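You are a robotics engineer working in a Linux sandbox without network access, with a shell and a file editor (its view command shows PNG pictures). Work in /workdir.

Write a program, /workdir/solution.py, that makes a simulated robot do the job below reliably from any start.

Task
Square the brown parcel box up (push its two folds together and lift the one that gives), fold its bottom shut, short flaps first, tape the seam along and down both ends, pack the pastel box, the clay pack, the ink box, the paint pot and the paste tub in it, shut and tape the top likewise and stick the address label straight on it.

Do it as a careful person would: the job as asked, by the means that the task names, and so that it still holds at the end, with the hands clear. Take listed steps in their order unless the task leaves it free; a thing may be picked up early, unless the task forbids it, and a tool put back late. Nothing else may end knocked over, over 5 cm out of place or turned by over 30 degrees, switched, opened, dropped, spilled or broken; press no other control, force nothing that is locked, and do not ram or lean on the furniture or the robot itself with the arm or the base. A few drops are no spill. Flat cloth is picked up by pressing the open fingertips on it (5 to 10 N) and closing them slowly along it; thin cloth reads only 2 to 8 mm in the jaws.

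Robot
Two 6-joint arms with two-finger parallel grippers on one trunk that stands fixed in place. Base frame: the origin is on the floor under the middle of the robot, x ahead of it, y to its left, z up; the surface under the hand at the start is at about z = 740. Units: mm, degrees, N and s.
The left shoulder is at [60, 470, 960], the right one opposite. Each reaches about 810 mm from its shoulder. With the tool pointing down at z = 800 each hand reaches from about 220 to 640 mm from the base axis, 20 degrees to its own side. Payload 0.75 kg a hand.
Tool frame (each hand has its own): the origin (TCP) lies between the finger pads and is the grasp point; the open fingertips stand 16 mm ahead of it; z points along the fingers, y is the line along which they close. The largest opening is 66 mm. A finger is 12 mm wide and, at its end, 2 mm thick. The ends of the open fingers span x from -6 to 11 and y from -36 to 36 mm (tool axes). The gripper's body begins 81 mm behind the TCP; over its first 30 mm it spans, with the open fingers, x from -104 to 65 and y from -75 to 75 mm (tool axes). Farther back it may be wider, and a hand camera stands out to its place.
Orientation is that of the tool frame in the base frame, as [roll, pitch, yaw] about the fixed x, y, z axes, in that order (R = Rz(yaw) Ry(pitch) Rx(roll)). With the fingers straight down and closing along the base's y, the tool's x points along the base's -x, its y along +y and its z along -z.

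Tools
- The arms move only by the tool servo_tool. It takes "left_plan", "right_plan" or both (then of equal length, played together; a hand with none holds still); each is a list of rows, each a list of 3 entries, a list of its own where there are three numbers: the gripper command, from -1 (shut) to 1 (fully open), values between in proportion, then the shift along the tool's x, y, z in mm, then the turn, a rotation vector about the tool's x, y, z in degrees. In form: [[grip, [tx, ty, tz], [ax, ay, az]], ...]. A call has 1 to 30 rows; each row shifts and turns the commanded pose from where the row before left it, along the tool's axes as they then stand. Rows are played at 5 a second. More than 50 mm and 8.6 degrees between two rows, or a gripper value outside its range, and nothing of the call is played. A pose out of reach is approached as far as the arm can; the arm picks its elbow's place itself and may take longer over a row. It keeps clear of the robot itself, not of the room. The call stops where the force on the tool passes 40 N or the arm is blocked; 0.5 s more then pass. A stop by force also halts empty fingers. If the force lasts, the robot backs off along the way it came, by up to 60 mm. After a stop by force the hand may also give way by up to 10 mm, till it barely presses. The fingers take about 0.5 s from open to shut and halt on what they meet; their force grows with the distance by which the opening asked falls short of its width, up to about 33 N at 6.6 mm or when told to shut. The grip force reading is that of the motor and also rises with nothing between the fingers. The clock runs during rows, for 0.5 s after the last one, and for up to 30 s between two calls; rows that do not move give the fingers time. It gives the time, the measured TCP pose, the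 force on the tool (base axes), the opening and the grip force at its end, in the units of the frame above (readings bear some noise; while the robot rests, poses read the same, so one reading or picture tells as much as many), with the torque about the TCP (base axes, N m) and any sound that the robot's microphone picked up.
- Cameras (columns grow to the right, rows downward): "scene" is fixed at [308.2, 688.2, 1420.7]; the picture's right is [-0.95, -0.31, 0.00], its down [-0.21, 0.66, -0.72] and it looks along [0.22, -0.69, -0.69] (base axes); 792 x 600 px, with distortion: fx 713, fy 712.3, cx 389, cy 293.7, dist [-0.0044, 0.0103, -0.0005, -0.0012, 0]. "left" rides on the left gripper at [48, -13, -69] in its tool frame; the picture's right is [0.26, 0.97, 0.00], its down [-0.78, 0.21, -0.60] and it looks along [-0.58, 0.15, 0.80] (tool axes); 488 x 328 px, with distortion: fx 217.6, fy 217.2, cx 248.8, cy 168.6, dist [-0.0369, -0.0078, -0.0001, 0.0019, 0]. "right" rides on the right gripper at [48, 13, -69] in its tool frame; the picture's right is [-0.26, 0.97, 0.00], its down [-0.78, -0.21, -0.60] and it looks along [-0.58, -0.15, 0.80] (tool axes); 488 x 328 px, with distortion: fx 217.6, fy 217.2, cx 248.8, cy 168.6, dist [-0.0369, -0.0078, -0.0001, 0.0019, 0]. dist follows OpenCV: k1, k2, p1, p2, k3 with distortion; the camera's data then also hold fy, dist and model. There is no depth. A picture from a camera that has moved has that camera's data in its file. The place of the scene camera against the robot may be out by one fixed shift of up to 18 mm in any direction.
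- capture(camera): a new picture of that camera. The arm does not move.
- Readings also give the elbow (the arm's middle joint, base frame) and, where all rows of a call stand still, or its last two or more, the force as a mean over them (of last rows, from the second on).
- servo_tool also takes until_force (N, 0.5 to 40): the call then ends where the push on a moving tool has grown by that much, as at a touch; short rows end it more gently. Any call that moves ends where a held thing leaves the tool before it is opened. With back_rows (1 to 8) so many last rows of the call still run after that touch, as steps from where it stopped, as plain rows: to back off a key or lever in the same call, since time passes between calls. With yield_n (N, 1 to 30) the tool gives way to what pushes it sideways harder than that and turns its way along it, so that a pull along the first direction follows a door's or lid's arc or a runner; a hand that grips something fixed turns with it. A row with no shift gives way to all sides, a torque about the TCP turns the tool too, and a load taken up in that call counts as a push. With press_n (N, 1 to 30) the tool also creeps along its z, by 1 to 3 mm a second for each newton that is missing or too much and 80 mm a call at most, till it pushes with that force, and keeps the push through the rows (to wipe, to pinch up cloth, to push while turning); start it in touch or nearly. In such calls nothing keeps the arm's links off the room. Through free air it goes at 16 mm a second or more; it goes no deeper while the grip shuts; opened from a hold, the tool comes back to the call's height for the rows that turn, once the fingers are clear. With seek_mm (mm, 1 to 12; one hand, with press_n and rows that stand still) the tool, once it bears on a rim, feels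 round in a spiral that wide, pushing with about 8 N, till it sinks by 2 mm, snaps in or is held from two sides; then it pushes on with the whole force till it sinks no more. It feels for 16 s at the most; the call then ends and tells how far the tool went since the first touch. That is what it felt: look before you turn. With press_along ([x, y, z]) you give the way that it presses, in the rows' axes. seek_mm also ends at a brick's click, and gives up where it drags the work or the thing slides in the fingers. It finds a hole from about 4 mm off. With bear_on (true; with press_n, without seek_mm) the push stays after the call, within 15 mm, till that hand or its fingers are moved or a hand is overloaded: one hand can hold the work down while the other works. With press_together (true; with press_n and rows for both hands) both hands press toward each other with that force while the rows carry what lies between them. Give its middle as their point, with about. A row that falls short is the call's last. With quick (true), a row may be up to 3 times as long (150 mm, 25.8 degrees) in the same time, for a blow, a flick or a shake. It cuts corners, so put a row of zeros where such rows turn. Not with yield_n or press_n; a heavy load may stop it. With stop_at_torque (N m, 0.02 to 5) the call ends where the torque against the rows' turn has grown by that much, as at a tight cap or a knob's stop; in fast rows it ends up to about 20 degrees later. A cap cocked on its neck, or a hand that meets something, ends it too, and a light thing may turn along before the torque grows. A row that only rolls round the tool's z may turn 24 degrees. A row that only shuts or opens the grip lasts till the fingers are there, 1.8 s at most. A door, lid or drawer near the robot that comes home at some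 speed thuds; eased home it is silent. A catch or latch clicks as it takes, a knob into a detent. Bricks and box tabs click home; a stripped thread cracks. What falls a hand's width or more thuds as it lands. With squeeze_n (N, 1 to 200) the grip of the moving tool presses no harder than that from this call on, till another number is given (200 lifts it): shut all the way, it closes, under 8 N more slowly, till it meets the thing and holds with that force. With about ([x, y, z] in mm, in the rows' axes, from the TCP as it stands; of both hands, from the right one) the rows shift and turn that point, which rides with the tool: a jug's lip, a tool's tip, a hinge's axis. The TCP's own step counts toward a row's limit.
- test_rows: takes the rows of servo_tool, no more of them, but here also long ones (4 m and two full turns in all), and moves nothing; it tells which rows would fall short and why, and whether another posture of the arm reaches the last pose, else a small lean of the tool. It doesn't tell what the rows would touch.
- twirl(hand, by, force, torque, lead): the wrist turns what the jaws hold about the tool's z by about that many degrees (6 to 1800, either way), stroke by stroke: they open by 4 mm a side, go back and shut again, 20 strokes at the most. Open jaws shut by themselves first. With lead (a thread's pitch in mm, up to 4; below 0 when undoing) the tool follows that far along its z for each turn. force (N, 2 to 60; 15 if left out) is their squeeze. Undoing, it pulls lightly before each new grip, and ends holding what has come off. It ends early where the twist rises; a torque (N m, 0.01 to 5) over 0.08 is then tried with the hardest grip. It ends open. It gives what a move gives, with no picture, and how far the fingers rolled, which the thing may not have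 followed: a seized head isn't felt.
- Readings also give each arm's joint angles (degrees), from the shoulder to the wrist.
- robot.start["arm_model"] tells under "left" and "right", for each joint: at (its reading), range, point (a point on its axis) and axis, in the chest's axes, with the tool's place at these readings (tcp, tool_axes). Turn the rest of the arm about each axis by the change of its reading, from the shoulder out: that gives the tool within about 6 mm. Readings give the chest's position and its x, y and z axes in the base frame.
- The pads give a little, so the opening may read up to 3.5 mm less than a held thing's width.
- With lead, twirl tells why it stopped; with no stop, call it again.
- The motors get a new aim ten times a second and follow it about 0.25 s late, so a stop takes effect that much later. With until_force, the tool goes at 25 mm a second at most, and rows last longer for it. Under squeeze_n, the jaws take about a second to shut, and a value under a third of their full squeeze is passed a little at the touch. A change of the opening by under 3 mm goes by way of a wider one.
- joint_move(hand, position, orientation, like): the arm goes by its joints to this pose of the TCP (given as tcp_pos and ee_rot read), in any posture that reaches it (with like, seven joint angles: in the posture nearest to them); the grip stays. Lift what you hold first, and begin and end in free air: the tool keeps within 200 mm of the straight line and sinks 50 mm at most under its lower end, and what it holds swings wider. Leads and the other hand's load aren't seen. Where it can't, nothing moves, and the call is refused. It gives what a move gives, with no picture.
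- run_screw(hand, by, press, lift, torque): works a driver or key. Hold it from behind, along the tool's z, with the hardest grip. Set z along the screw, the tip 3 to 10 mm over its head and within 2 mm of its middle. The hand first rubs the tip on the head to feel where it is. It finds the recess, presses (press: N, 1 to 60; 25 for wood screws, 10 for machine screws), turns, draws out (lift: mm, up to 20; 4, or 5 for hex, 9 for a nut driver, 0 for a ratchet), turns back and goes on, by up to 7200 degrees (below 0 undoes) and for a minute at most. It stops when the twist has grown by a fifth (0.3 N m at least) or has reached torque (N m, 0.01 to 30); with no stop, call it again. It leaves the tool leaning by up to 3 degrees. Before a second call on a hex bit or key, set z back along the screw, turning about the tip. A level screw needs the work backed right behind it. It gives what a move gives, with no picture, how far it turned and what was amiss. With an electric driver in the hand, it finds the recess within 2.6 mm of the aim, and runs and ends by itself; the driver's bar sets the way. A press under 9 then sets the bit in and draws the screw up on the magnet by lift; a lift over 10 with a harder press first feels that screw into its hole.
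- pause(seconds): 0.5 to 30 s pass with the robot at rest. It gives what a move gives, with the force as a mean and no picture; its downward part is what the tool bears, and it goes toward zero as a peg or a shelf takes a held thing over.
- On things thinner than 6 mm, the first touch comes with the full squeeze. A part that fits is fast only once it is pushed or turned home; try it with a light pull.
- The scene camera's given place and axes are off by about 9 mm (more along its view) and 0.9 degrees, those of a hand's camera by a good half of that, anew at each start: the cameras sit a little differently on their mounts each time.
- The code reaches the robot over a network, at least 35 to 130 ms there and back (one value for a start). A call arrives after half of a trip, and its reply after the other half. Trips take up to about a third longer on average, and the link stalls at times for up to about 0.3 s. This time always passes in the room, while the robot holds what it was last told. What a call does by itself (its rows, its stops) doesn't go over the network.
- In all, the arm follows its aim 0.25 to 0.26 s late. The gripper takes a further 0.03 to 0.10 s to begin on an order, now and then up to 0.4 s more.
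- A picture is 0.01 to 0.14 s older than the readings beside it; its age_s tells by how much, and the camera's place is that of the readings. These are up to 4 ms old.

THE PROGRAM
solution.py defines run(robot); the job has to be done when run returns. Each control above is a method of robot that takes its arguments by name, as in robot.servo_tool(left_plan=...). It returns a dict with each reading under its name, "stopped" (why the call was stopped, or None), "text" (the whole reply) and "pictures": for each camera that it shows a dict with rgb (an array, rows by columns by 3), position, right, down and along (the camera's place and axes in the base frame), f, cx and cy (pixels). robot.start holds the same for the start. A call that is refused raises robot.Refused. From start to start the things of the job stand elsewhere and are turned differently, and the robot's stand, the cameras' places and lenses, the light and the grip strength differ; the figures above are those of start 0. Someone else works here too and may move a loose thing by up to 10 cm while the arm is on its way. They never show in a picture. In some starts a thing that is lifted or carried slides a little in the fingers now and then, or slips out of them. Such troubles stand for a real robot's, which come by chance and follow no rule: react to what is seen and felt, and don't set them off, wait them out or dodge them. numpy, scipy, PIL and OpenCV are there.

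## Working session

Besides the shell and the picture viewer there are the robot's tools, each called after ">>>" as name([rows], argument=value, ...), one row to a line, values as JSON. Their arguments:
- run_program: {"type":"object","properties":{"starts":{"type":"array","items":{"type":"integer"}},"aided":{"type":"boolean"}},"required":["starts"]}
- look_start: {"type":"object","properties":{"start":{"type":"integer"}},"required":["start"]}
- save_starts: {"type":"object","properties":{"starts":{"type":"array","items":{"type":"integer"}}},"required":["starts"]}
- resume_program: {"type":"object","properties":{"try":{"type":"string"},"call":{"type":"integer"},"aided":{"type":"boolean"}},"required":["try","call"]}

Start 0 reads:
clock: 0.0
left_tcp_pos: [355.1, 219.6, 1024.5]
left_ee_rot: [179.4, -0.7, 179.9]
left_contact_force: [0.8, 0.1, 0.1]
left_wrist_torque: [0.04, -0.02, 0.0]
left_width: 66.2
left_finger_force: 0.1
left_joint angles: [40.3, 6.1, 0.0, 89.2, 0.0, 85.6, 40.1]
left_elbow: [128.8, 410.7, 1252.1]
right_tcp_pos: [281.3, -63.2, 1035.8]
right_ee_rot: [-179.3, -0.5, -179.7]
right_contact_force: [-0.9, 0.3, -0.8]
right_wrist_torque: [0.02, 0.02, 0.03]
right_width: 66.1
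right_finger_force: 0.0
right_joint angles: [61.4, 21.8, 0.0, 64.6, 0.2, 94.5, 61.0]
right_elbow: [140.1, -324.1, 1215.5]
chest position: [0.0, 0.2, 960.0]
chest axes: [[1.0, 0.0, 0.0], [0.0, 1.0, 0.0], [0.0, 0.0, 1.0]]
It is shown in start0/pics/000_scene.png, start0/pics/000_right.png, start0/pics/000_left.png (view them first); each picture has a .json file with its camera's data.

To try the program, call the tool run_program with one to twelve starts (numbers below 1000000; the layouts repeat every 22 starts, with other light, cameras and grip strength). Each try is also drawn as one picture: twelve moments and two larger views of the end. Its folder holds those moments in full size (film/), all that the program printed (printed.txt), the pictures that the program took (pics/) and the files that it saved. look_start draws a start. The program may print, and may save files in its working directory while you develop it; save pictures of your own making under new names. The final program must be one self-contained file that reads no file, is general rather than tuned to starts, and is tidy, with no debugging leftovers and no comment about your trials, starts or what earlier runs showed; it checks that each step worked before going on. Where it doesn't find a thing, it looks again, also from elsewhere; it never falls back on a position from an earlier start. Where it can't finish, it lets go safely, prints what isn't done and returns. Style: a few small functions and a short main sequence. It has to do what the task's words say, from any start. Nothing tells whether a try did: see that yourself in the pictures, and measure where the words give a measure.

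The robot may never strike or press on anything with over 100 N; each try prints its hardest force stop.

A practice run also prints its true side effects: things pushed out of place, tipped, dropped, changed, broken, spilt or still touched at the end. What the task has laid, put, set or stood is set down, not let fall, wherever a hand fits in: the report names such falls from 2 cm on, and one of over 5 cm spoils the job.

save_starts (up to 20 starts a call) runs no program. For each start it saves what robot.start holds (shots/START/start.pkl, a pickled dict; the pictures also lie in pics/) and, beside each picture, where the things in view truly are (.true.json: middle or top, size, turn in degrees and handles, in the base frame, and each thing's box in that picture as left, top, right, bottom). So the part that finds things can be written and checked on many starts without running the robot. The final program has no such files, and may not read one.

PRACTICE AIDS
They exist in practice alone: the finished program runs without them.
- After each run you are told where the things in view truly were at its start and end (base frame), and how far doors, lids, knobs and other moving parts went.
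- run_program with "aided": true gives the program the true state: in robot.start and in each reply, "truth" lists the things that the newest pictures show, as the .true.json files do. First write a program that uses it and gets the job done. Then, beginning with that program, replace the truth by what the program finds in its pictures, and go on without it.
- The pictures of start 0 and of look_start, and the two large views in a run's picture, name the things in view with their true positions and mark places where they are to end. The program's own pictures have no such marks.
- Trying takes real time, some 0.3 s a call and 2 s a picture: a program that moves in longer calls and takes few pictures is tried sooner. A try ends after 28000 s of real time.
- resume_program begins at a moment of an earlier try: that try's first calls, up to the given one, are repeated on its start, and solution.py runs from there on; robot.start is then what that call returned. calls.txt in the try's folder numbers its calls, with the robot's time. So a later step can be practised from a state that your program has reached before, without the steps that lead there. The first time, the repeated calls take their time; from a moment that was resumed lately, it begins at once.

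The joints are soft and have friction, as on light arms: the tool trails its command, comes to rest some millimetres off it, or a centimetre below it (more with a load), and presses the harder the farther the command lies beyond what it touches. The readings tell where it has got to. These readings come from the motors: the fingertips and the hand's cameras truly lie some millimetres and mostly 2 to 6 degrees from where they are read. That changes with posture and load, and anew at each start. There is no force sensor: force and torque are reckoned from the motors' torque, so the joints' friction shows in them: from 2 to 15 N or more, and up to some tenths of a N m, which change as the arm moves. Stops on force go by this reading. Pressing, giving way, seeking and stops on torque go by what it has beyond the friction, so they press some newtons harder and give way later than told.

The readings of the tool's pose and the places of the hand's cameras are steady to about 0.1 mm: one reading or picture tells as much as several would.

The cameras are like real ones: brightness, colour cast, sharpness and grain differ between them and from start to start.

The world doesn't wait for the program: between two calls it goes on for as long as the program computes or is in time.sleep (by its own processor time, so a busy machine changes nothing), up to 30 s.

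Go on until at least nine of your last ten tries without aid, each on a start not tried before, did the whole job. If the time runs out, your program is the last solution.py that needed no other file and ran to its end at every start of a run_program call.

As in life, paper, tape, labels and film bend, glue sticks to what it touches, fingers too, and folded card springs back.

```bash
cd /workdir; ls -laR . | head -50; nproc; free -g; python3 -c "import sys, numpy, scipy, cv2; print(sys.version, numpy.__version__, scipy.__version__, cv2.__version__)"; pip list 2>/dev/null
```

```text
.:
total 16
drwxr-xr-x  4 agent agent 4096 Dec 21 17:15 .
drwxr-xr-x 22 root  root  4096 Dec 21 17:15 ..
drwxr-xr-x  2 agent agent 4096 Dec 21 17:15 pics
drwxr-xr-x  3 agent agent 4096 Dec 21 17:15 start0

./pics:
total 8
drwxr-xr-x 2 agent agent 4096 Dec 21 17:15 .
drwxr-xr-x 4 agent agent 4096 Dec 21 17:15 ..

./start0:
total 12
drwxr-xr-x 3 agent agent 4096 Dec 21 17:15 .
drwxr-xr-x 4 agent agent 4096 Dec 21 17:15 ..
drwxr-xr-x 2 agent agent 4096 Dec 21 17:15 pics

./start0/pics:
total 1056
drwxr-xr-x 2 agent agent   4096 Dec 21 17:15 .
drwxr-xr-x 3 agent agent   4096 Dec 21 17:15 ..
-rw-r--r-- 1 agent agent    276 Jan  1  1970 000_left.json
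-rw-r--r-- 1 agent agent 217718 Jan  1  1970 000_left.png
-rw-r--r-- 1 agent agent    278 Jan  1  1970 000_right.json
-rw-r--r-- 1 agent agent 218725 Jan  1  1970 000_right.png
-rw-r--r-- 1 agent agent    277 Jan  1  1970 000_scene.json
-rw-r--r-- 1 agent agent 614869 Jan  1  1970 000_scene.png
2
               total        used        free      shared  buff/cache   available
Mem:               3           0           3           0           0           3
Swap:              0           0           0
3.13.15 (main, Aug  5 2026, 12:25:43) [GCC 15.3.0] 2.3.5 1.16.1 4.12.0
```

View /workdir/start0/pics/000_scene.png

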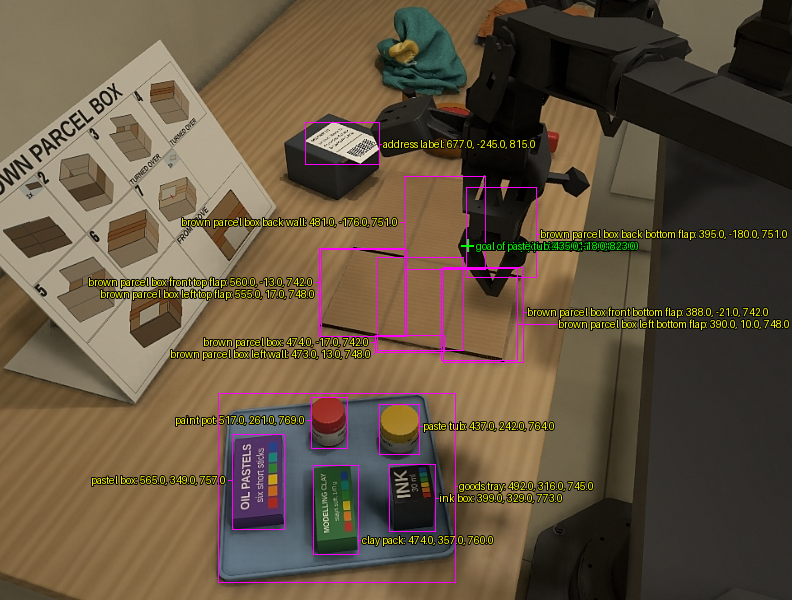

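View /workdir/start0/pics/000_right.png

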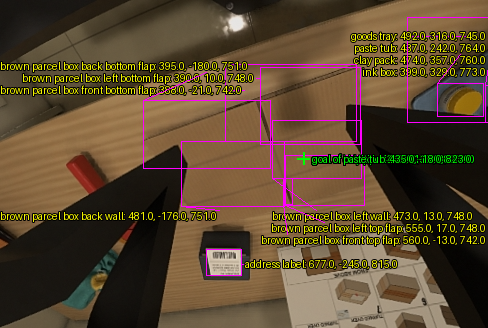

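View /workdir/start0/pics/000_left.png

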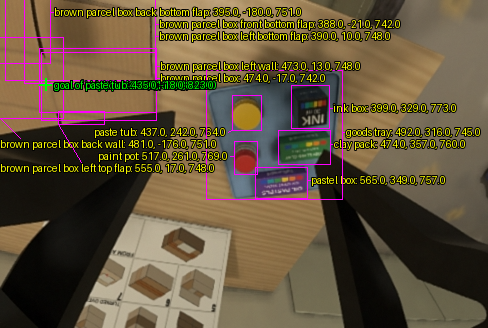

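>>> save_starts(starts=[0,1,2,3,4,5,6,7,8,9,10,11,12,13,14,15,16,17,18,19])

```text
shots/0: start.pkl, pics/000_scene.true.json, pics/000_right.true.json, pics/000_left.true.json
shots/1: start.pkl, pics/000_scene.true.json, pics/000_right.true.json, pics/000_left.true.json
shots/2: start.pkl, pics/000_scene.true.json, pics/000_right.true.json, pics/000_left.true.json
shots/3: start.pkl, pics/000_scene.true.json, pics/000_right.true.json, pics/000_left.true.json
shots/4: start.pkl, pics/000_scene.true.json, pics/000_right.true.json, pics/000_left.true.json
shots/5: start.pkl, pics/000_scene.true.json, pics/000_right.true.json, pics/000_left.true.json
shots/6: start.pkl, pics/000_scene.true.json, pics/000_right.true.json, pics/000_left.true.json
shots/7: start.pkl, pics/000_scene.true.json, pics/000_right.true.json, pics/000_left.true.json
shots/8: start.pkl, pics/000_scene.true.json, pics/000_right.true.json, pics/000_left.true.json
shots/9: start.pkl, pics/000_scene.true.json, pics/000_right.true.json, pics/000_left.true.json
shots/10: start.pkl, pics/000_scene.true.json, pics/000_right.true.json, pics/000_left.true.json
shots/11: start.pkl, pics/000_scene.true.json, pics/000_right.true.json, pics/000_left.true.json
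shots/12: start.pkl, pics/000_scene.true.json, pics/000_right.true.json, pics/000_left.true.json
shots/13: start.pkl, pics/000_scene.true.json, pics/000_right.true.json, pics/000_left.true.json
shots/14: start.pkl, pics/000_scene.true.json, pics/000_right.true.json, pics/000_left.true.json
shots/15: start.pkl, pics/000_scene.true.json, pics/000_right.true.json, pics/000_left.true.json
shots/16: start.pkl, pics/000_scene.true.json, pics/000_right.true.json, pics/000_left.true.json
shots/17: start.pkl, pics/000_scene.true.json, pics/000_right.true.json, pics/000_left.true.json
shots/18: start.pkl, pics/000_scene.true.json, pics/000_right.true.json, pics/000_left.true.json
shots/19: start.pkl, pics/000_scene.true.json, pics/000_right.true.json, pics/000_left.true.json
```

```bash
cd /workdir; cat start0/pics/*.json; ls -R shots | head -40
```

```text
{"position": [308.8, 206.7, 1093.4], "right": [-0.2541, 0.9671, 0.0131], "down": [0.7823, 0.1976, 0.5907], "along": [0.5687, 0.1603, -0.8068], "f": 217.6, "cx": 248.8, "cy": 168.6, "fy": 217.2, "dist": [-0.0369, -0.0078, -0.0001, 0.0019, 0], "model": "radial", "age_s": 0.095}{"position": [234.3, -50.1, 1104.9], "right": [0.2494, 0.9683, -0.0129], "down": [0.7814, -0.1934, 0.5934], "along": [0.5721, -0.1581, -0.8048], "f": 217.6, "cx": 248.8, "cy": 168.6, "fy": 217.2, "dist": [-0.0369, -0.0078, -0.0001, 0.0019, 0], "model": "radial", "age_s": 0.103}{"position": [308.2, 688.2, 1420.7], "right": [-0.9515, -0.3077, 0.0], "down": [-0.2129, 0.6585, -0.7218], "along": [0.2221, -0.6868, -0.6921], "f": 713.0, "cx": 389.0, "cy": 293.7, "fy": 712.3, "dist": [-0.0044, 0.0103, -0.0005, -0.0012, 0], "model": "radial", "age_s": 0.095}shots:
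0
1
10
11
12
13
14
15
16
17
18
19
2
3
4
5
6
7
8
9

shots/0:
pics
start.pkl

shots/0/pics:
000_left.json
000_left.png
000_left.true.json
000_right.json
000_right.png
000_right.true.json
000_scene.json
000_scene.png
000_scene.true.json

shots/1:
pics
start.pkl
```

```bash
cd /workdir; cat shots/0/pics/000_scene.true.json; echo; cat shots/0/pics/000_right.true.json; echo; python3 -c "
import pickle
d=pickle.load(open('shots/0/start.pkl','rb'))
for k,v in d.items():
    if k=='pictures':
        for c,p in v.items(): print(c,{a:(b if a!='rgb' else b.shape) for a,b in p.items()})
    else: print(k,v)
"
```

```text
{"time_s": 0.0, "things": [{"name": "brown parcel box", "centre": [474.0, -17.0, 742.0], "size": [220.0, 91.0, 4.0], "yaw": -87.0, "tilt": 0, "foot_top_z": [740.0, 743.0], "box": [375, 335, 444, 352]}, {"name": "pastel box", "centre": [565.0, 349.0, 757.0], "size": [100.0, 52.0, 22.0], "yaw": -66.0, "tilt": 0, "foot_top_z": [746.0, 768.0], "box": [232, 434, 284, 529]}, {"name": "brown parcel box inside", "top": [435.0, -18.0, 823.0], "size": [208.0, 148.0], "yaw": -87.0}, {"name": "clay pack", "centre": [474.0, 357.0, 760.0], "size": [85.0, 40.0, 28.0], "yaw": -66.0, "tilt": 0, "foot_top_z": [746.0, 774.0], "box": [313, 465, 358, 554]}, {"name": "ink box", "centre": [399.0, 329.0, 773.0], "size": [42.0, 42.0, 55.0], "yaw": -66.0, "tilt": 0, "foot_top_z": [746.0, 801.0], "box": [389, 464, 435, 531]}, {"name": "paint pot", "centre": [517.0, 261.0, 769.0], "size": [40.0, 40.0, 46.0], "yaw": 24.0, "tilt": 0, "foot_top_z": [746.0, 792.0], "box": [311, 397, 347, 448]}, {"name": "paste tub", "centre": [437.0, 242.0, 764.0], "size": [46.0, 46.0, 36.0], "yaw": 24.0, "tilt": 0, "foot_top_z": [746.0, 782.0], "box": [379, 404, 419, 454]}, {"name": "address label", "centre": [677.0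, -245.0, 815.0], "size": [76.0, 114.0, 0.0], "yaw": -107.0, "tilt": 0, "foot_top_z": [814.0, 816.0], "box": [305, 122, 379, 164]}, {"name": "brown parcel box front bottom flap", "centre": [388.0, -21.0, 742.0], "handles": [[354.0, 14.0, 742.0]], "moves": "turns", "axis": [-0.05, 1.0, 0.0], "pivot": [429.0, -19.0, 742.0], "now": 0.0, "shut_open": [90.0, 0.0], "box": [443, 267, 523, 362]}, {"name": "brown parcel box left bottom flap", "centre": [390.0, 10.0, 748.0], "handles": [[359.0, -17.0, 749.0]], "moves": "turns", "axis": [0.05, -1.0, 0.03], "pivot": [431.0, 12.0, 748.0], "now": 0.0, "shut_open": [90.0, 0.0], "box": [441, 268, 517, 360]}, {"name": "goods tray", "centre": [492.0, 316.0, 745.0], "size": [210.0, 240.0, 11.0], "yaw": -66.0, "tilt": 0, "foot_top_z": [740.0, 751.0], "box": [218, 393, 455, 582]}, {"name": "brown parcel box back bottom flap", "centre": [395.0, -180.0, 751.0], "handles": [[364.0, -217.0, 751.0]], "moves": "turns", "axis": [0.05, -1.0, 0.0], "pivot": [436.0, -178.0, 751.0], "now": 0.0, "shut_open": [90.0, 0.0], "box": [466, 187, 536, 277]}, {"name": "brown parcel box left wall", "centre": [473.0, 13.0, 748.0], "moves": "turns", "axis": [-1.0, -0.05, 0.0], "pivot": [476.0, -67.0, 749.0], "now": 2.0, "shut_open": [90.0, 0.0], "box": [377, 257, 463, 350]}, {"name": "brown parcel box back wall", "centre": [481.0, -176.0, 751.0], "moves": "turns", "axis": [-1.0, -0.05, 0.0], "pivot": [486.0, -286.0, 749.0], "now": 178.0, "shut_open": [90.0, 0.0], "box": [404, 176, 485, 269]}, {"name": "brown parcel box left top flap", "centre": [555.0, 17.0, 748.0], "handles": [[587.0, 19.0, 748.0]], "moves": "turns", "axis": [-0.05, 1.0, -0.03], "pivot": [514.0, 15.0, 748.0], "now": 0.0, "shut_open": [90.0, 0.0], "box": [321, 249, 406, 336]}, {"name": "brown parcel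 box front top flap", "centre": [560.0, -13.0, 742.0], "handles": [[593.0, -11.0, 742.0]], "moves": "turns", "axis": [0.05, -1.0, 0.0], "pivot": [520.0, -15.0, 742.0], "now": 0.0, "shut_open": [90.0, 0.0], "box": [319, 248, 404, 336]}]}
{"time_s": 0.0, "things": [{"name": "brown parcel box", "centre": [474.0, -17.0, 742.0], "size": [220.0, 91.0, 4.0], "yaw": -87.0, "tilt": 0, "foot_top_z": [740.0, 743.0]}, {"name": "pastel box", "centre": [565.0, 349.0, 757.0], "size": [100.0, 52.0, 22.0], "yaw": -66.0, "tilt": 0, "foot_top_z": [746.0, 768.0]}, {"name": "brown parcel box inside", "top": [435.0, -18.0, 823.0], "size": [208.0, 148.0], "yaw": -87.0}, {"name": "clay pack", "centre": [474.0, 357.0, 760.0], "size": [85.0, 40.0, 28.0], "yaw": -66.0, "tilt": 0, "foot_top_z": [746.0, 774.0], "box": [485, 85, 525, 122]}, {"name": "ink box", "centre": [399.0, 329.0, 773.0], "size": [42.0, 42.0, 55.0], "yaw": -66.0, "tilt": 0, "foot_top_z": [746.0, 801.0], "box": [491, 40, 523, 90]}, {"name": "paint pot", "centre": [517.0, 261.0, 769.0], "size": [40.0, 40.0, 46.0], "yaw": 24.0, "tilt": 0, "foot_top_z": [746.0, 792.0]}, {"name": "paste tub", "centre": [437.0, 242.0, 764.0], "size": [46.0, 46.0, 36.0], "yaw": 24.0, "tilt": 0, "foot_top_z": [746.0, 782.0], "box": [437, 83, 483, 116]}, {"name": "address label", "centre": [677.0, -245.0, 815.0], "size": [76.0, 114.0, 0.0], "yaw": -107.0, "tilt": 0, "foot_top_z": [814.0, 816.0], "box": [206, 249, 241, 275]}, {"name": "brown parcel box front bottom flap", "centre": [388.0, -21.0, 742.0], "handles": [[354.0, 14.0, 742.0]], "moves": "turns", "axis": [-0.05, 1.0, 0.0], "pivot": [429.0, -19.0, 742.0], "now": 0.0, "shut_open": [90.0, 0.0], "box": [225, 64, 356, 141]}, {"name": "brown parcel box left bottom flap", "centre": [390.0, 10.0, 748.0],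 "handles": [[359.0, -17.0, 749.0]], "moves": "turns", "axis": [0.05, -1.0, 0.03], "pivot": [431.0, 12.0, 748.0], "now": 0.0, "shut_open": [90.0, 0.0], "box": [260, 67, 360, 144]}, {"name": "goods tray", "centre": [492.0, 316.0, 745.0], "size": [210.0, 240.0, 11.0], "yaw": -66.0, "tilt": 0, "foot_top_z": [740.0, 751.0], "box": [407, 17, 525, 122]}, {"name": "brown parcel box back bottom flap", "centre": [395.0, -180.0, 751.0], "handles": [[364.0, -217.0, 751.0]], "moves": "turns", "axis": [0.05, -1.0, 0.0], "pivot": [436.0, -178.0, 751.0], "now": 0.0, "shut_open": [90.0, 0.0], "box": [143, 100, 270, 168]}, {"name": "brown parcel box left wall", "centre": [473.0, 13.0, 748.0], "moves": "turns", "axis": [-1.0, -0.05, 0.0], "pivot": [476.0, -67.0, 749.0], "now": 2.0, "shut_open": [90.0, 0.0], "box": [272, 120, 361, 178]}, {"name": "brown parcel box back wall", "centre": [481.0, -176.0, 751.0], "moves": "turns", "axis": [-1.0, -0.05, 0.0], "pivot": [486.0, -286.0, 749.0], "now": 178.0, "shut_open": [90.0, 0.0], "box": [181, 141, 284, 206]}, {"name": "brown parcel box left top flap", "centre": [555.0, 17.0, 748.0], "handles": [[587.0, 19.0, 748.0]], "moves": "turns", "axis": [-0.05, 1.0, -0.03], "pivot": [514.0, 15.0, 748.0], "now": 0.0, "shut_open": [90.0, 0.0], "box": [285, 155, 364, 205]}, {"name": "brown parcel box front top flap", "centre": [560.0, -13.0, 742.0], "handles": [[593.0, -11.0, 742.0]], "moves": "turns", "axis": [0.05, -1.0, 0.0], "pivot": [520.0, -15.0, 742.0], "now": 0.0, "shut_open": [90.0, 0.0], "box": [283, 178, 292, 204]}]}
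stopped None
text clock: 0.0
left_tcp_pos: [355.1, 219.6, 1024.5]
left_ee_rot: [179.4, -0.7, 179.9]
left_contact_force: [0.8, 0.1, 0.1]
left_wrist_torque: [0.04, -0.02, 0.0]
left_width: 66.2
left_finger_force: 0.1
left_joint angles: [40.3, 6.1, 0.0, 89.2, 0.0, 85.6, 40.1]
left_elbow: [128.8, 410.7, 1252.1]
right_tcp_pos: [281.3, -63.2, 1035.8]
right_ee_rot: [-179.3, -0.5, -179.7]
right_contact_force: [-0.9, 0.3, -0.8]
right_wrist_torque: [0.02, 0.02, 0.03]
right_width: 66.1
right_finger_force: 0.0
right_joint angles: [61.4, 21.8, 0.0, 64.6, 0.2, 94.5, 61.0]
right_elbow: [140.1, -324.1, 1215.5]
chest position: [0.0, 0.2, 960.0]
chest axes: [[1.0, 0.0, 0.0], [0.0, 1.0, 0.0], [0.0, 0.0, 1.0]]
clock 0.0
left_tcp_pos [355.1, 219.6, 1024.5]
left_ee_rot [179.4, -0.7, 179.9]
left_contact_force [0.8, 0.1, 0.1]
left_wrist_torque [0.04, -0.02, 0.0]
left_width 66.2
left_finger_force 0.1
left_joint angles [40.3, 6.1, 0.0, 89.2, 0.0, 85.6, 40.1]
left_elbow [128.8, 410.7, 1252.1]
right_tcp_pos [281.3, -63.2, 1035.8]
right_ee_rot [-179.3, -0.5, -179.7]
right_contact_force [-0.9, 0.3, -0.8]
right_wrist_torque [0.02, 0.02, 0.03]
right_width 66.1
right_finger_force 0.0
right_joint angles [61.4, 21.8, 0.0, 64.6, 0.2, 94.5, 61.0]
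right_elbow [140.1, -324.1, 1215.5]
chest position [0.0, 0.2, 960.0]
chest axes [[1.0, 0.0, 0.0], [0.0, 1.0, 0.0], [0.0, 0.0, 1.0]]
scene {'position': array([ 308.2,  688.2, 1420.7]), 'right': array([-0.9515, -0.3077,  0.    ]), 'down': array([-0.2129,  0.6585, -0.7218]), 'along': array([ 0.2221, -0.6868, -0.6921]), 'f': 713.0, 'cx': 389.0, 'cy': 293.7, 'fy': 712.3, 'dist': array([-0.0044,  0.0103, -0.0005, -0.0012,  0.    ]), 'model': 'radial', 'age_s': 0.095, 'rgb': (600, 792, 3)}
right {'position': array([ 234.3,  -50.1, 1104.9]), 'right': array([ 0.2494,  0.9683, -0.0129]), 'down': array([ 0.7814, -0.1934,  0.5934]), 'along': array([ 0.5721, -0.1581, -0.8048]), 'f': 217.6, 'cx': 248.8, 'cy': 168.6, 'fy': 217.2, 'dist': array([-0.0369, -0.0078, -0.0001,  0.0019,  0.    ]), 'model': 'radial', 'age_s': 0.103, 'rgb': (328, 488, 3)}
left {'position': array([ 308.8,  206.7, 1093.4]), 'right': array([-0.2541,  0.9671,  0.0131]), 'down': array([0.7823, 0.1976, 0.5907]), 'along': array([ 0.5687,  0.1603, -0.8068]), 'f': 217.6, 'cx': 248.8, 'cy': 168.6, 'fy': 217.2, 'dist': array([-0.0369, -0.0078, -0.0001,  0.0019,  0.    ]), 'model': 'radial', 'age_s': 0.095, 'rgb': (328, 488, 3)}
arm_model {'left': {'at': [40.28, 6.15, 0.0, 89.15, 0.01, 85.63, 40.1], 'range': [[-175.0, 175.0], [-104.0, 70.0], [0.0, 0.0], [2.0, 178.0], [-175.0, 175.0], [-105.0, 126.0], [-175.0, 175.0]], 'point': [[60.0, 470.0, -48.0], [60.0, 470.0, 0.0], [60.0, 470.0, 0.0], [129.7, 410.9, 291.9], [281.6, 282.2, 273.4], [357.6, 217.8, 264.2], [356.2, 218.9, 159.4]], 'axis': [[0.0, 0.0, -1.0], [0.6466, 0.7629, 0.0], [0.0, 0.0, 0.0], [0.6466, 0.7629, 0.0], [-0.7596, 0.6438, 0.0924], [0.6466, 0.7629, -0.0002], [0.0126, -0.0104, 0.9999]], 'slides': [False, False, False, False, False, False, False], 'tcp': [355.1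, 219.9, 64.5], 'tool_axes': [[-0.9999, 0.0023, 0.0118], [0.0024, 0.9999, 0.0104], [-0.0118, 0.0104, -0.9999]]}, 'right': {'at': [61.4, 21.77, 0.0, 64.6, 0.15, 94.48, 61.02], 'range': [[-175.0, 175.0], [-104.0, 70.0], [0.0, 0.0], [2.0, 178.0], [-175.0, 175.0], [-105.0, 126.0], [-175.0, 175.0]], 'point': [[60.0, -470.0, -48.1], [60.0, -470.0, 0.0], [60.0, -470.0, 0.0], [139.7, -323.8, 256.5], [235.3, -148.5, 269.2], [283.1, -60.9, 275.6], [282.1, -62.2, 170.8]], 'axis': [[0.0, 0.0, 1.0], [-0.8779, 0.4788, 0.0], [0.0, 0.0, 0.0], [-0.8779, 0.4788, 0.0], [0.4778, 0.8762, 0.0634], [-0.878, 0.4786, 0.0026], [-0.0094, -0.0117, -0.9999]], 'slides': [False, False, False, False, False, False, False], 'tcp': [281.3, -63.3, 75.8], 'tool_axes': [[-0.9999, -0.006, 0.0087], [-0.0061, 0.9999, -0.0117], [-0.0086, -0.0117, -0.9999]]}}
```

```bash
cd /workdir; mkdir -p v; python3 -c "
import cv2,numpy as np
for g in range(5):
    ims=[cv2.imread(f'shots/{i}/pics/000_scene.png') for i in range(4*g,4*g+4)]
    print([i.shape for i in ims])
    cv2.imwrite(f'v/sc{g}.png',np.vstack([np.hstack(ims[:2]),np.hstack(ims[2:])]))
"
```

```text
[(600, 792, 3), (600, 792, 3), (600, 792, 3), (600, 792, 3)]
[(600, 792, 3), (600, 792, 3), (600, 792, 3), (600, 792, 3)]
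[(600, 792, 3), (600, 792, 3), (600, 792, 3), (600, 792, 3)]
[(600, 792, 3), (600, 792, 3), (600, 792, 3), (600, 792, 3)]
[(600, 792, 3), (600, 792, 3), (600, 792, 3), (600, 792, 3)]
```

View /workdir/v/sc0.png

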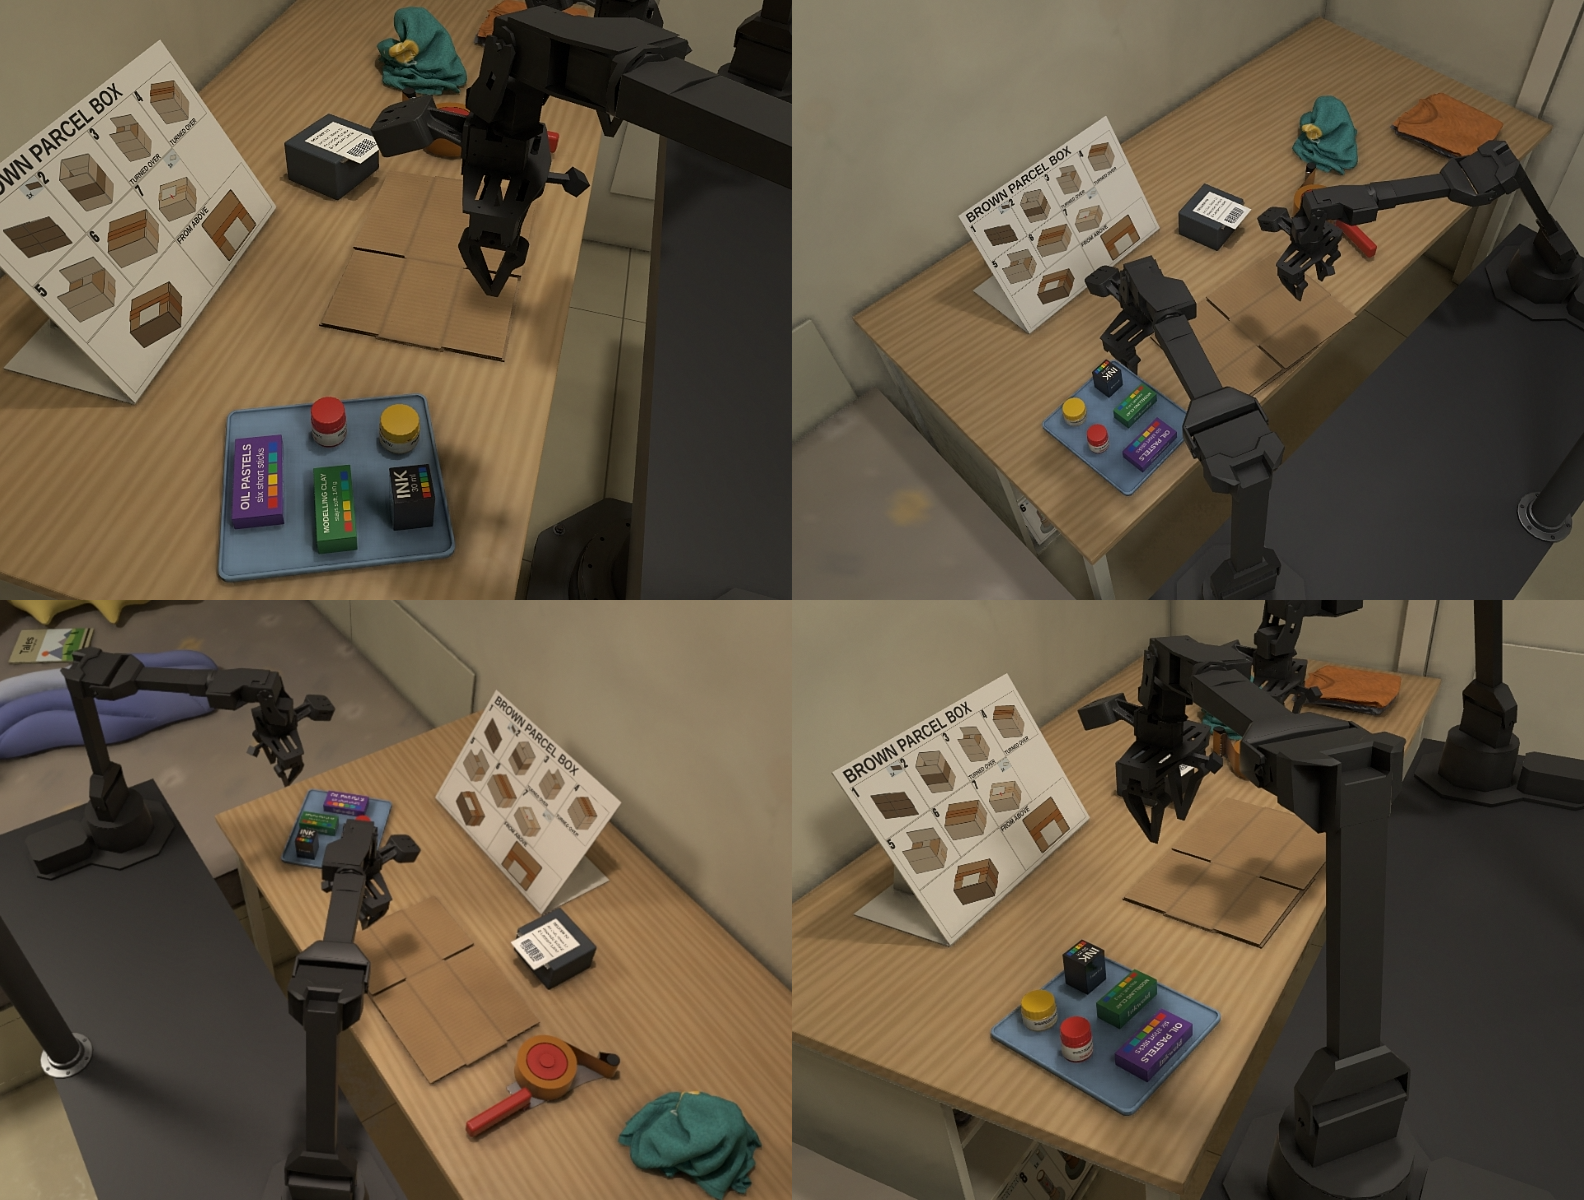

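View /workdir/v/sc1.png

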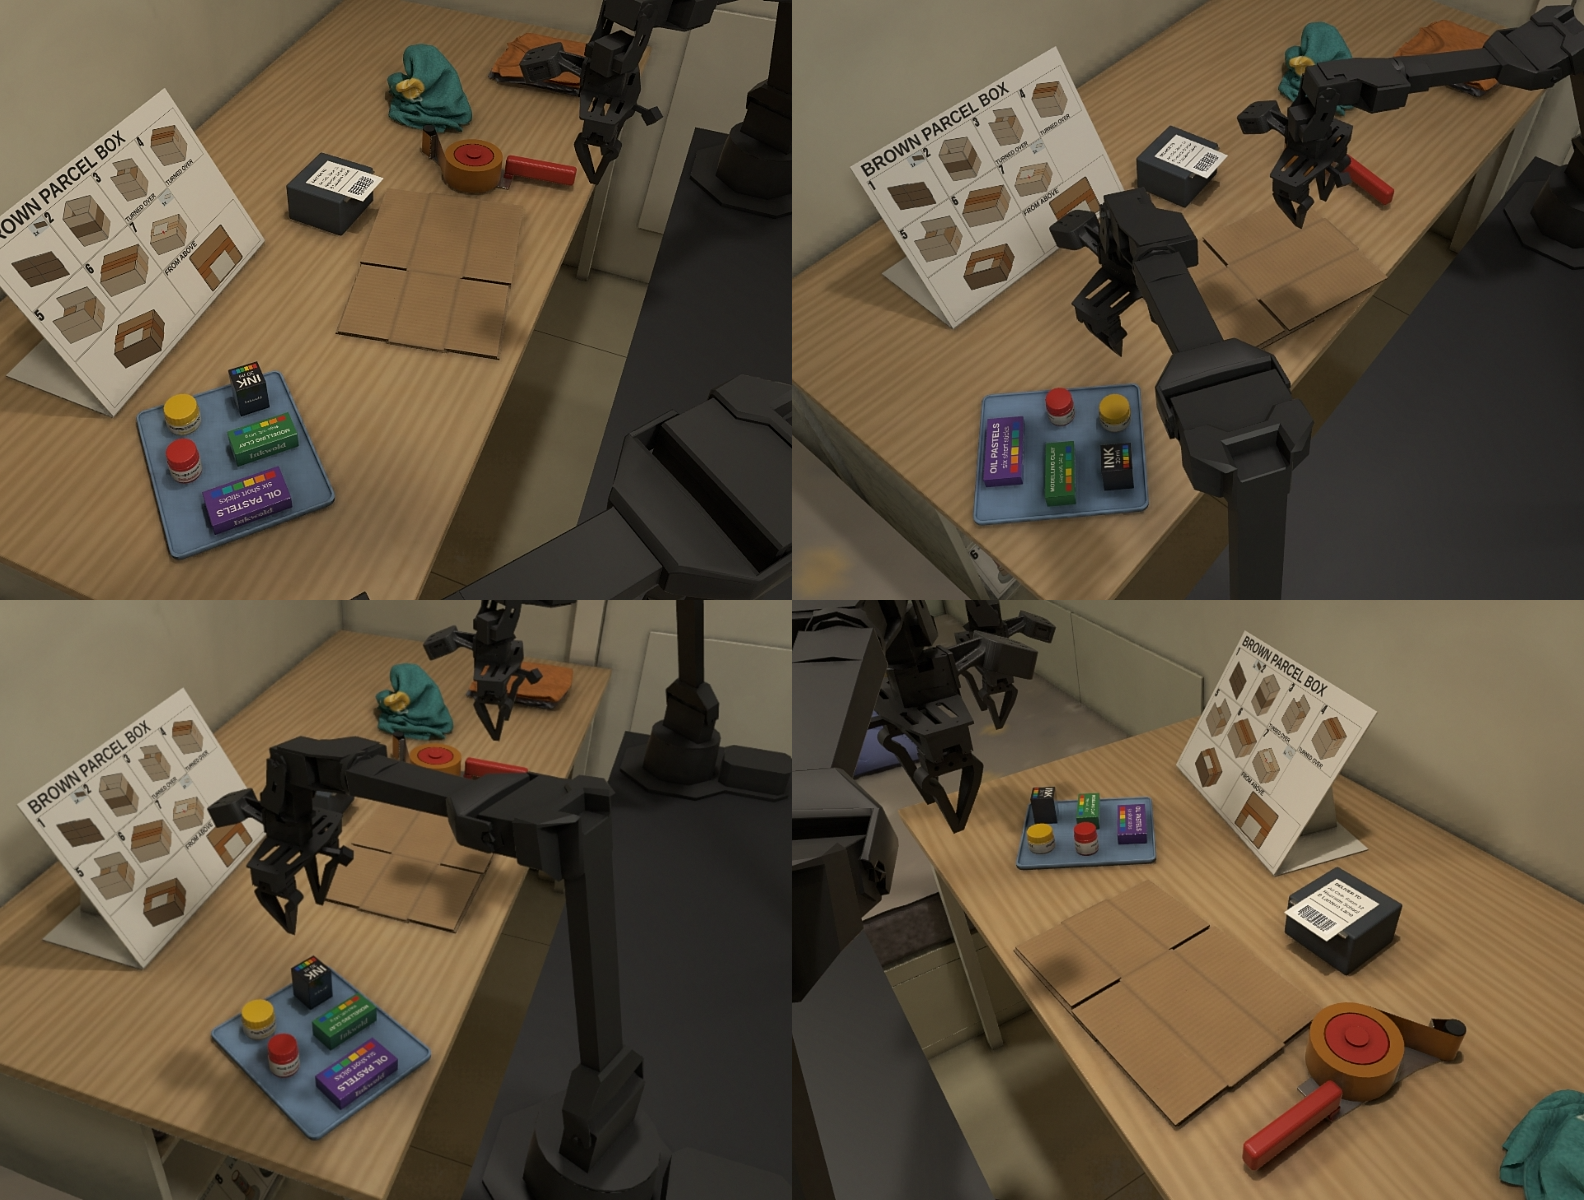

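>>> save_starts(starts=[20,21,22,23,24,25,26,27,28,29,30,31,32,33,34,35,36,37,38,39])

```text
shots/20: start.pkl, pics/000_scene.true.json, pics/000_right.true.json, pics/000_left.true.json
shots/21: start.pkl, pics/000_scene.true.json, pics/000_right.true.json, pics/000_left.true.json
shots/22: start.pkl, pics/000_scene.true.json, pics/000_right.true.json, pics/000_left.true.json
shots/23: start.pkl, pics/000_scene.true.json, pics/000_right.true.json, pics/000_left.true.json
shots/24: start.pkl, pics/000_scene.true.json, pics/000_right.true.json, pics/000_left.true.json
shots/25: start.pkl, pics/000_scene.true.json, pics/000_right.true.json, pics/000_left.true.json
shots/26: start.pkl, pics/000_scene.true.json, pics/000_right.true.json, pics/000_left.true.json
shots/27: start.pkl, pics/000_scene.true.json, pics/000_right.true.json, pics/000_left.true.json
shots/28: start.pkl, pics/000_scene.true.json, pics/000_right.true.json, pics/000_left.true.json
shots/29: start.pkl, pics/000_scene.true.json, pics/000_right.true.json, pics/000_left.true.json
shots/30: start.pkl, pics/000_scene.true.json, pics/000_right.true.json, pics/000_left.true.json
shots/31: start.pkl, pics/000_scene.true.json, pics/000_right.true.json, pics/000_left.true.json
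shots/32: start.pkl, pics/000_scene.true.json, pics/000_right.true.json, pics/000_left.true.json
shots/33: start.pkl, pics/000_scene.true.json, pics/000_right.true.json, pics/000_left.true.json
shots/34: start.pkl, pics/000_scene.true.json, pics/000_right.true.json, pics/000_left.true.json
shots/35: start.pkl, pics/000_scene.true.json, pics/000_right.true.json, pics/000_left.true.json
shots/36: start.pkl, pics/000_scene.true.json, pics/000_right.true.json, pics/000_left.true.json
shots/37: start.pkl, pics/000_scene.true.json, pics/000_right.true.json, pics/000_left.true.json
shots/38: start.pkl, pics/000_scene.true.json, pics/000_right.true.json, pics/000_left.true.json
shots/39: start.pkl, pics/000_scene.true.json, pics/000_right.true.json, pics/000_left.true.json
```

```bash
cd /workdir; cat > tab.py <<'E'
import json,pickle,numpy as np
T={}
for i in range(40):
    d={}
    for c in('scene','left','right'):
        for t in json.load(open(f'shots/{i}/pics/000_{c}.true.json'))['things']: d[t['name']]=t
    T[i]=d
names=set()
for d in T.values(): names|=set(d)
print(sorted(names))
for i,d in T.items():
    s=pickle.load(open(f'shots/{i}/start.pkl','rb'))
    o=f'{i:2d} '
    for n in ['brown parcel box','goods tray','address label','tape gun']:
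        if n in d: o+=f"{n[:5]} {[int(x) for x in d[n]['centre']]} {int(d[n]['yaw'])} "
    o+=f"{d['brown parcel box']['size']} cam {s['pictures']['scene']['position'].round().astype(int)} f{s['pictures']['scene']['f']:.0f} ch{s['chest position']}"
    print(o)
for n in sorted(names):
    for i,d in T.items():
        if n in d and n not in T[0]: print(i,d[n]); break
E
python3 tab.py
```

```text
['address label', 'brown parcel box', 'brown parcel box back bottom flap', 'brown parcel box back top flap', 'brown parcel box back wall', 'brown parcel box front bottom flap', 'brown parcel box front top flap', 'brown parcel box inside', 'brown parcel box left bottom flap', 'brown parcel box left top flap', 'brown parcel box left wall', 'brown parcel box right bottom flap', 'brown parcel box right wall', 'clay pack', 'goods tray', 'ink box', 'paint pot', 'paste tub', 'pastel box']
 0 brown [474, -17, 742] -87 goods [492, 316, 745] -66 addre [677, -245, 815] -107 [220.0, 91.0, 4.0] cam [ 308  688 1421] f713 ch[0.0, 0.2, 960.0]
 1 brown [467, 56, 742] -96 addre [705, -191, 815] -78 [220.0, 91.0, 4.0] cam [-203  832 2132] f811 ch[-0.1, 0.1, 960.0]
 2 brown [465, -75, 742] -90 addre [679, -230, 815] -90 [220.0, 91.0, 4.0] cam [ -66 -882 2121] f811 ch[0.0, -0.0, 960.0]
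 3 brown [399, -77, 742] -96 goods [418, 286, 745] 79 addre [617, -337, 815] -100 [220.0, 91.0, 4.0] cam [  -2  965 1535] f811 ch[0.1, -0.0, 960.0]
 4 brown [496, -61, 742] -79 addre [715, -209, 815] -94 [220.0, 91.0, 4.0] cam [ 180  848 1627] f811 ch[0.2, -0.0, 959.9]
 5 brown [470, -33, 742] -109 goods [471, 345, 745] -46 addre [682, -229, 815] -84 [220.0, 91.0, 4.0] cam [ -39  717 1787] f811 ch[-0.0, -0.0, 960.2]
 6 brown [465, -75, 742] -90 goods [441, 330, 745] 63 addre [679, -230, 815] -90 [220.0, 91.0, 4.0] cam [  90 1003 1607] f811 ch[0.0, -0.1, 960.0]
 7 brown [480, -32, 742] -86 goods [587, 270, 745] -121 addre [721, -197, 815] -86 [220.0, 91.0, 4.0] cam [ 164 -603 1388] f631 ch[-0.0, -0.0, 960.0]
 8 brown [492, 20, 742] -81 addre [692, -167, 815] -68 [220.0, 91.0, 4.0] cam [ 335  704 1540] f711 ch[0.3, -0.0, 959.9]
 9 brown [412, -66, 742] -73 goods [543, 312, 745] -116 addre [691, -213, 815] -101 [220.0, 91.0, 4.0] cam [ 152 -782 1770] f776 ch[-0.1, -0.0, 959.9]
10 brown [430, -58, 742] -95 goods [462, 274, 745] -106 addre [679, -230, 815] -90 [220.0, 91.0, 4.0] cam [ 301 -563 1492] f580 ch[-0.1, 0.1, 960.1]
11 brown [465, -25, 742] -90 goods [550, 335, 745] 19 addre [679, -180, 815] -90 [220.0, 91.0, 4.0] cam [ 336 -522 1495] f533 ch[-0.0, -0.1, 959.9]Traceback (most recent call last):
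  File "/workdir/tab.py", line 16, in <module>
    o+=f"{d['brown parcel box']['size']} cam {s['pictures']['scene']['position'].round().astype(int)} f{s['pictures']['scene']['f']:.0f} ch{s['chest position']}"
          ~^^^^^^^^^^^^^^^^^^^^
KeyError: 'brown parcel box'
```

```bash
cd /workdir; sed -i "s/o+=f\"{d\['brown parcel box'\]\['size'\]} cam/o+=f\" cam/" tab.py; python3 tab.py | tail -n +13
```

```text
11 brown [465, -25, 742] -90 goods [550, 335, 745] 19 addre [679, -180, 815] -90  cam [ 336 -522 1495] f533 ch[-0.0, -0.1, 959.9]
12 addre [682, -255, 815] -83  cam [ 211 -328 1735] f514 ch[0.1, 0.0, 960.1]
13 brown [465, -25, 742] -90 goods [520, 290, 745] 123 addre [679, -180, 815] -90  cam [  91 -823 1600] f811 ch[0.0, -0.1, 960.1]
14 brown [465, 25, 742] -90 goods [592, 300, 745] 114 addre [679, -130, 815] -90  cam [ 214  979 1638] f811 ch[0.0, 0.1, 959.9]
15 addre [684, -272, 815] -108  cam [ 389 -739 1358] f567 ch[-0.1, -0.2, 960.0]
16 brown [465, -25, 742] -90 goods [405, 301, 745] 172 addre [679, -180, 815] -90  cam [ 126  745 1321] f707 ch[0.0, 0.1, 960.0]
17 goods [437, 284, 745] -80 addre [623, -315, 815] -120  cam [ 407 -543 1554] f553 ch[0.1, 0.1, 960.0]
18 brown [451, -59, 742] -93 goods [552, 282, 745] -120 addre [694, -255, 815] -102  cam [ 439 -603 1468] f594 ch[-0.1, 0.0, 959.9]
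19 brown [502, -69, 742] -89 goods [521, 322, 745] 121 addre [679, -230, 815] -90  cam [ 212 -534 1477] f540 ch[0.1, 0.2, 960.1]
20 brown [456, 25, 742] -101 goods [432, 307, 745] 18 addre [687, -177, 815] -62  cam [ -77  846 2227] f811 ch[0.0, 0.2, 960.0]
21 goods [521, 331, 745] 53 addre [688, -206, 815] -88  cam [ 250 -507 1471] f540 ch[0.0, 0.0, 960.0]
22 brown [474, -17, 742] -87 goods [492, 316, 745] -66 addre [677, -245, 815] -107  cam [  17  617 1845] f811 ch[-0.0, 0.2, 960.0]
23 brown [467, 56, 742] -96 goods [490, 341, 745] 94 addre [705, -191, 815] -78  cam [  26 -888 2070] f811 ch[0.1, 0.0, 960.0]
24 brown [465, -75, 742] -90 goods [502, 312, 745] -43 addre [679, -230, 815] -90  cam [-158  807 2183] f811 ch[-0.1, 0.2, 959.9]
25 brown [399, -77, 742] -96 goods [418, 286, 745] 79 addre [617, -337, 815] -100  cam [ 195 -640 1480] f613 ch[0.1, 0.2, 960.1]
26 addre [715, -209, 815] -94  cam [ 324 -605 1510] f538 ch[0.0, 0.1, 959.7]
27 brown [470, -33, 742] -109 goods [471, 345, 745] -46 addre [682, -229, 815] -84  cam [ -22  579 1884] f811 ch[-0.0, 0.1, 959.8]
28 brown [465, -75, 742] -90 goods [441, 330, 745] 63 addre [679, -230, 815] -90  cam [ 259 -696 1379] f589 ch[0.1, -0.2, 959.8]
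29 brown [480, -32, 742] -86 goods [587, 270, 745] -121 addre [721, -197, 815] -86  cam [ 174  660 1420] f811 ch[-0.1, 0.2, 960.3]
30 brown [492, 20, 742] -81 goods [440, 333, 745] 42 addre [692, -167, 815] -68  cam [ 365  780 1460] f665 ch[-0.0, -0.1, 960.0]
31 brown [412, -66, 742] -73 addre [691, -213, 815] -101  cam [ 105  695 1353] f811 ch[0.1, 0.2, 960.0]
32 brown [430, -58, 742] -95 goods [462, 274, 745] -106 addre [679, -230, 815] -90  cam [ 326 -517 1541] f572 ch[0.1, 0.1, 960.0]
33 brown [465, -25, 742] -90 goods [550, 335, 745] 19 addre [679, -180, 815] -90  cam [ 129 -815 1634] f791 ch[0.1, -0.0, 959.9]
34 goods [522, 309, 745] 9 addre [682, -255, 815] -83  cam [ 184 -609 1387] f570 ch[-0.2, -0.0, 960.1]
35 brown [465, -25, 742] -90 goods [520, 290, 745] 123 addre [679, -180, 815] -90  cam [ 292 -458 1537] f540 ch[-0.1, -0.2, 959.9]
36 brown [465, 25, 742] -90 goods [592, 300, 745] 114 addre [679, -130, 815] -90  cam [  38  634 1867] f811 ch[-0.0, 0.1, 959.9]
37 brown [493, -125, 742] -102 goods [452, 321, 745] 154 addre [684, -272, 815] -108  cam [ 474 -605 1538] f643 ch[-0.1, 0.0, 960.0]
38 brown [465, -25, 742] -90 goods [405, 301, 745] 172 addre [679, -180, 815] -90  cam [ 117  692 1394] f716 ch[0.1, 0.1, 959.9]
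39 brown [421, -75, 742] -108 goods [437, 284, 745] -80 addre [623, -315, 815] -120  cam [ 340 -982 1578] f811 ch[0.0, -0.2, 960.0]
1 {'name': 'brown parcel box back top flap', 'centre': [536.0, -113.0, 751.0], 'handles': [[568.0, -116.0, 751.0]], 'moves': 'turns', 'axis': [0.11, 0.99, 0.0], 'pivot': [495.0, -108.0, 751.0], 'now': 0.0, 'shut_open': [90.0, 0.0], 'box': [165, 171, 300, 218]}
2 {'name': 'brown parcel box right bottom flap', 'centre': [383.0, -265.0, 745.0], 'handles': [[350.0, -239.0, 744.0]], 'moves': 'turns', 'axis': [0.0, 1.0, -0.03], 'pivot': [423.0, -265.0, 745.0], 'now': -0.0, 'shut_open': [90.0, 0.0]}
11 {'name': 'brown parcel box right wall', 'centre': [465.0, -215.0, 745.0], 'moves': 'turns', 'axis': [-1.0, 0.0, 0.0], 'pivot': [465.0, -135.0, 743.0], 'now': 2.0, 'shut_open': [90.0, 0.0]}
```

```bash
cd /workdir; python3 -c "
import cv2,numpy as np
a=cv2.imread('shots/0/pics/000_scene.png')[30:410,0:290]
b=cv2.imread('shots/3/pics/000_scene.png')[60:360,30:310]
a=cv2.resize(a,None,fx=3,fy=3,interpolation=cv2.INTER_CUBIC)
cv2.imwrite('v/a.png',a)
b=cv2.imread('shots/7/pics/000_scene.png')[250:590,200:700]
cv2.imwrite('v/b.png',cv2.resize(b,None,fx=2.5,fy=2.5,interpolation=cv2.INTER_CUBIC))
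"
```

```text
(no output)
```

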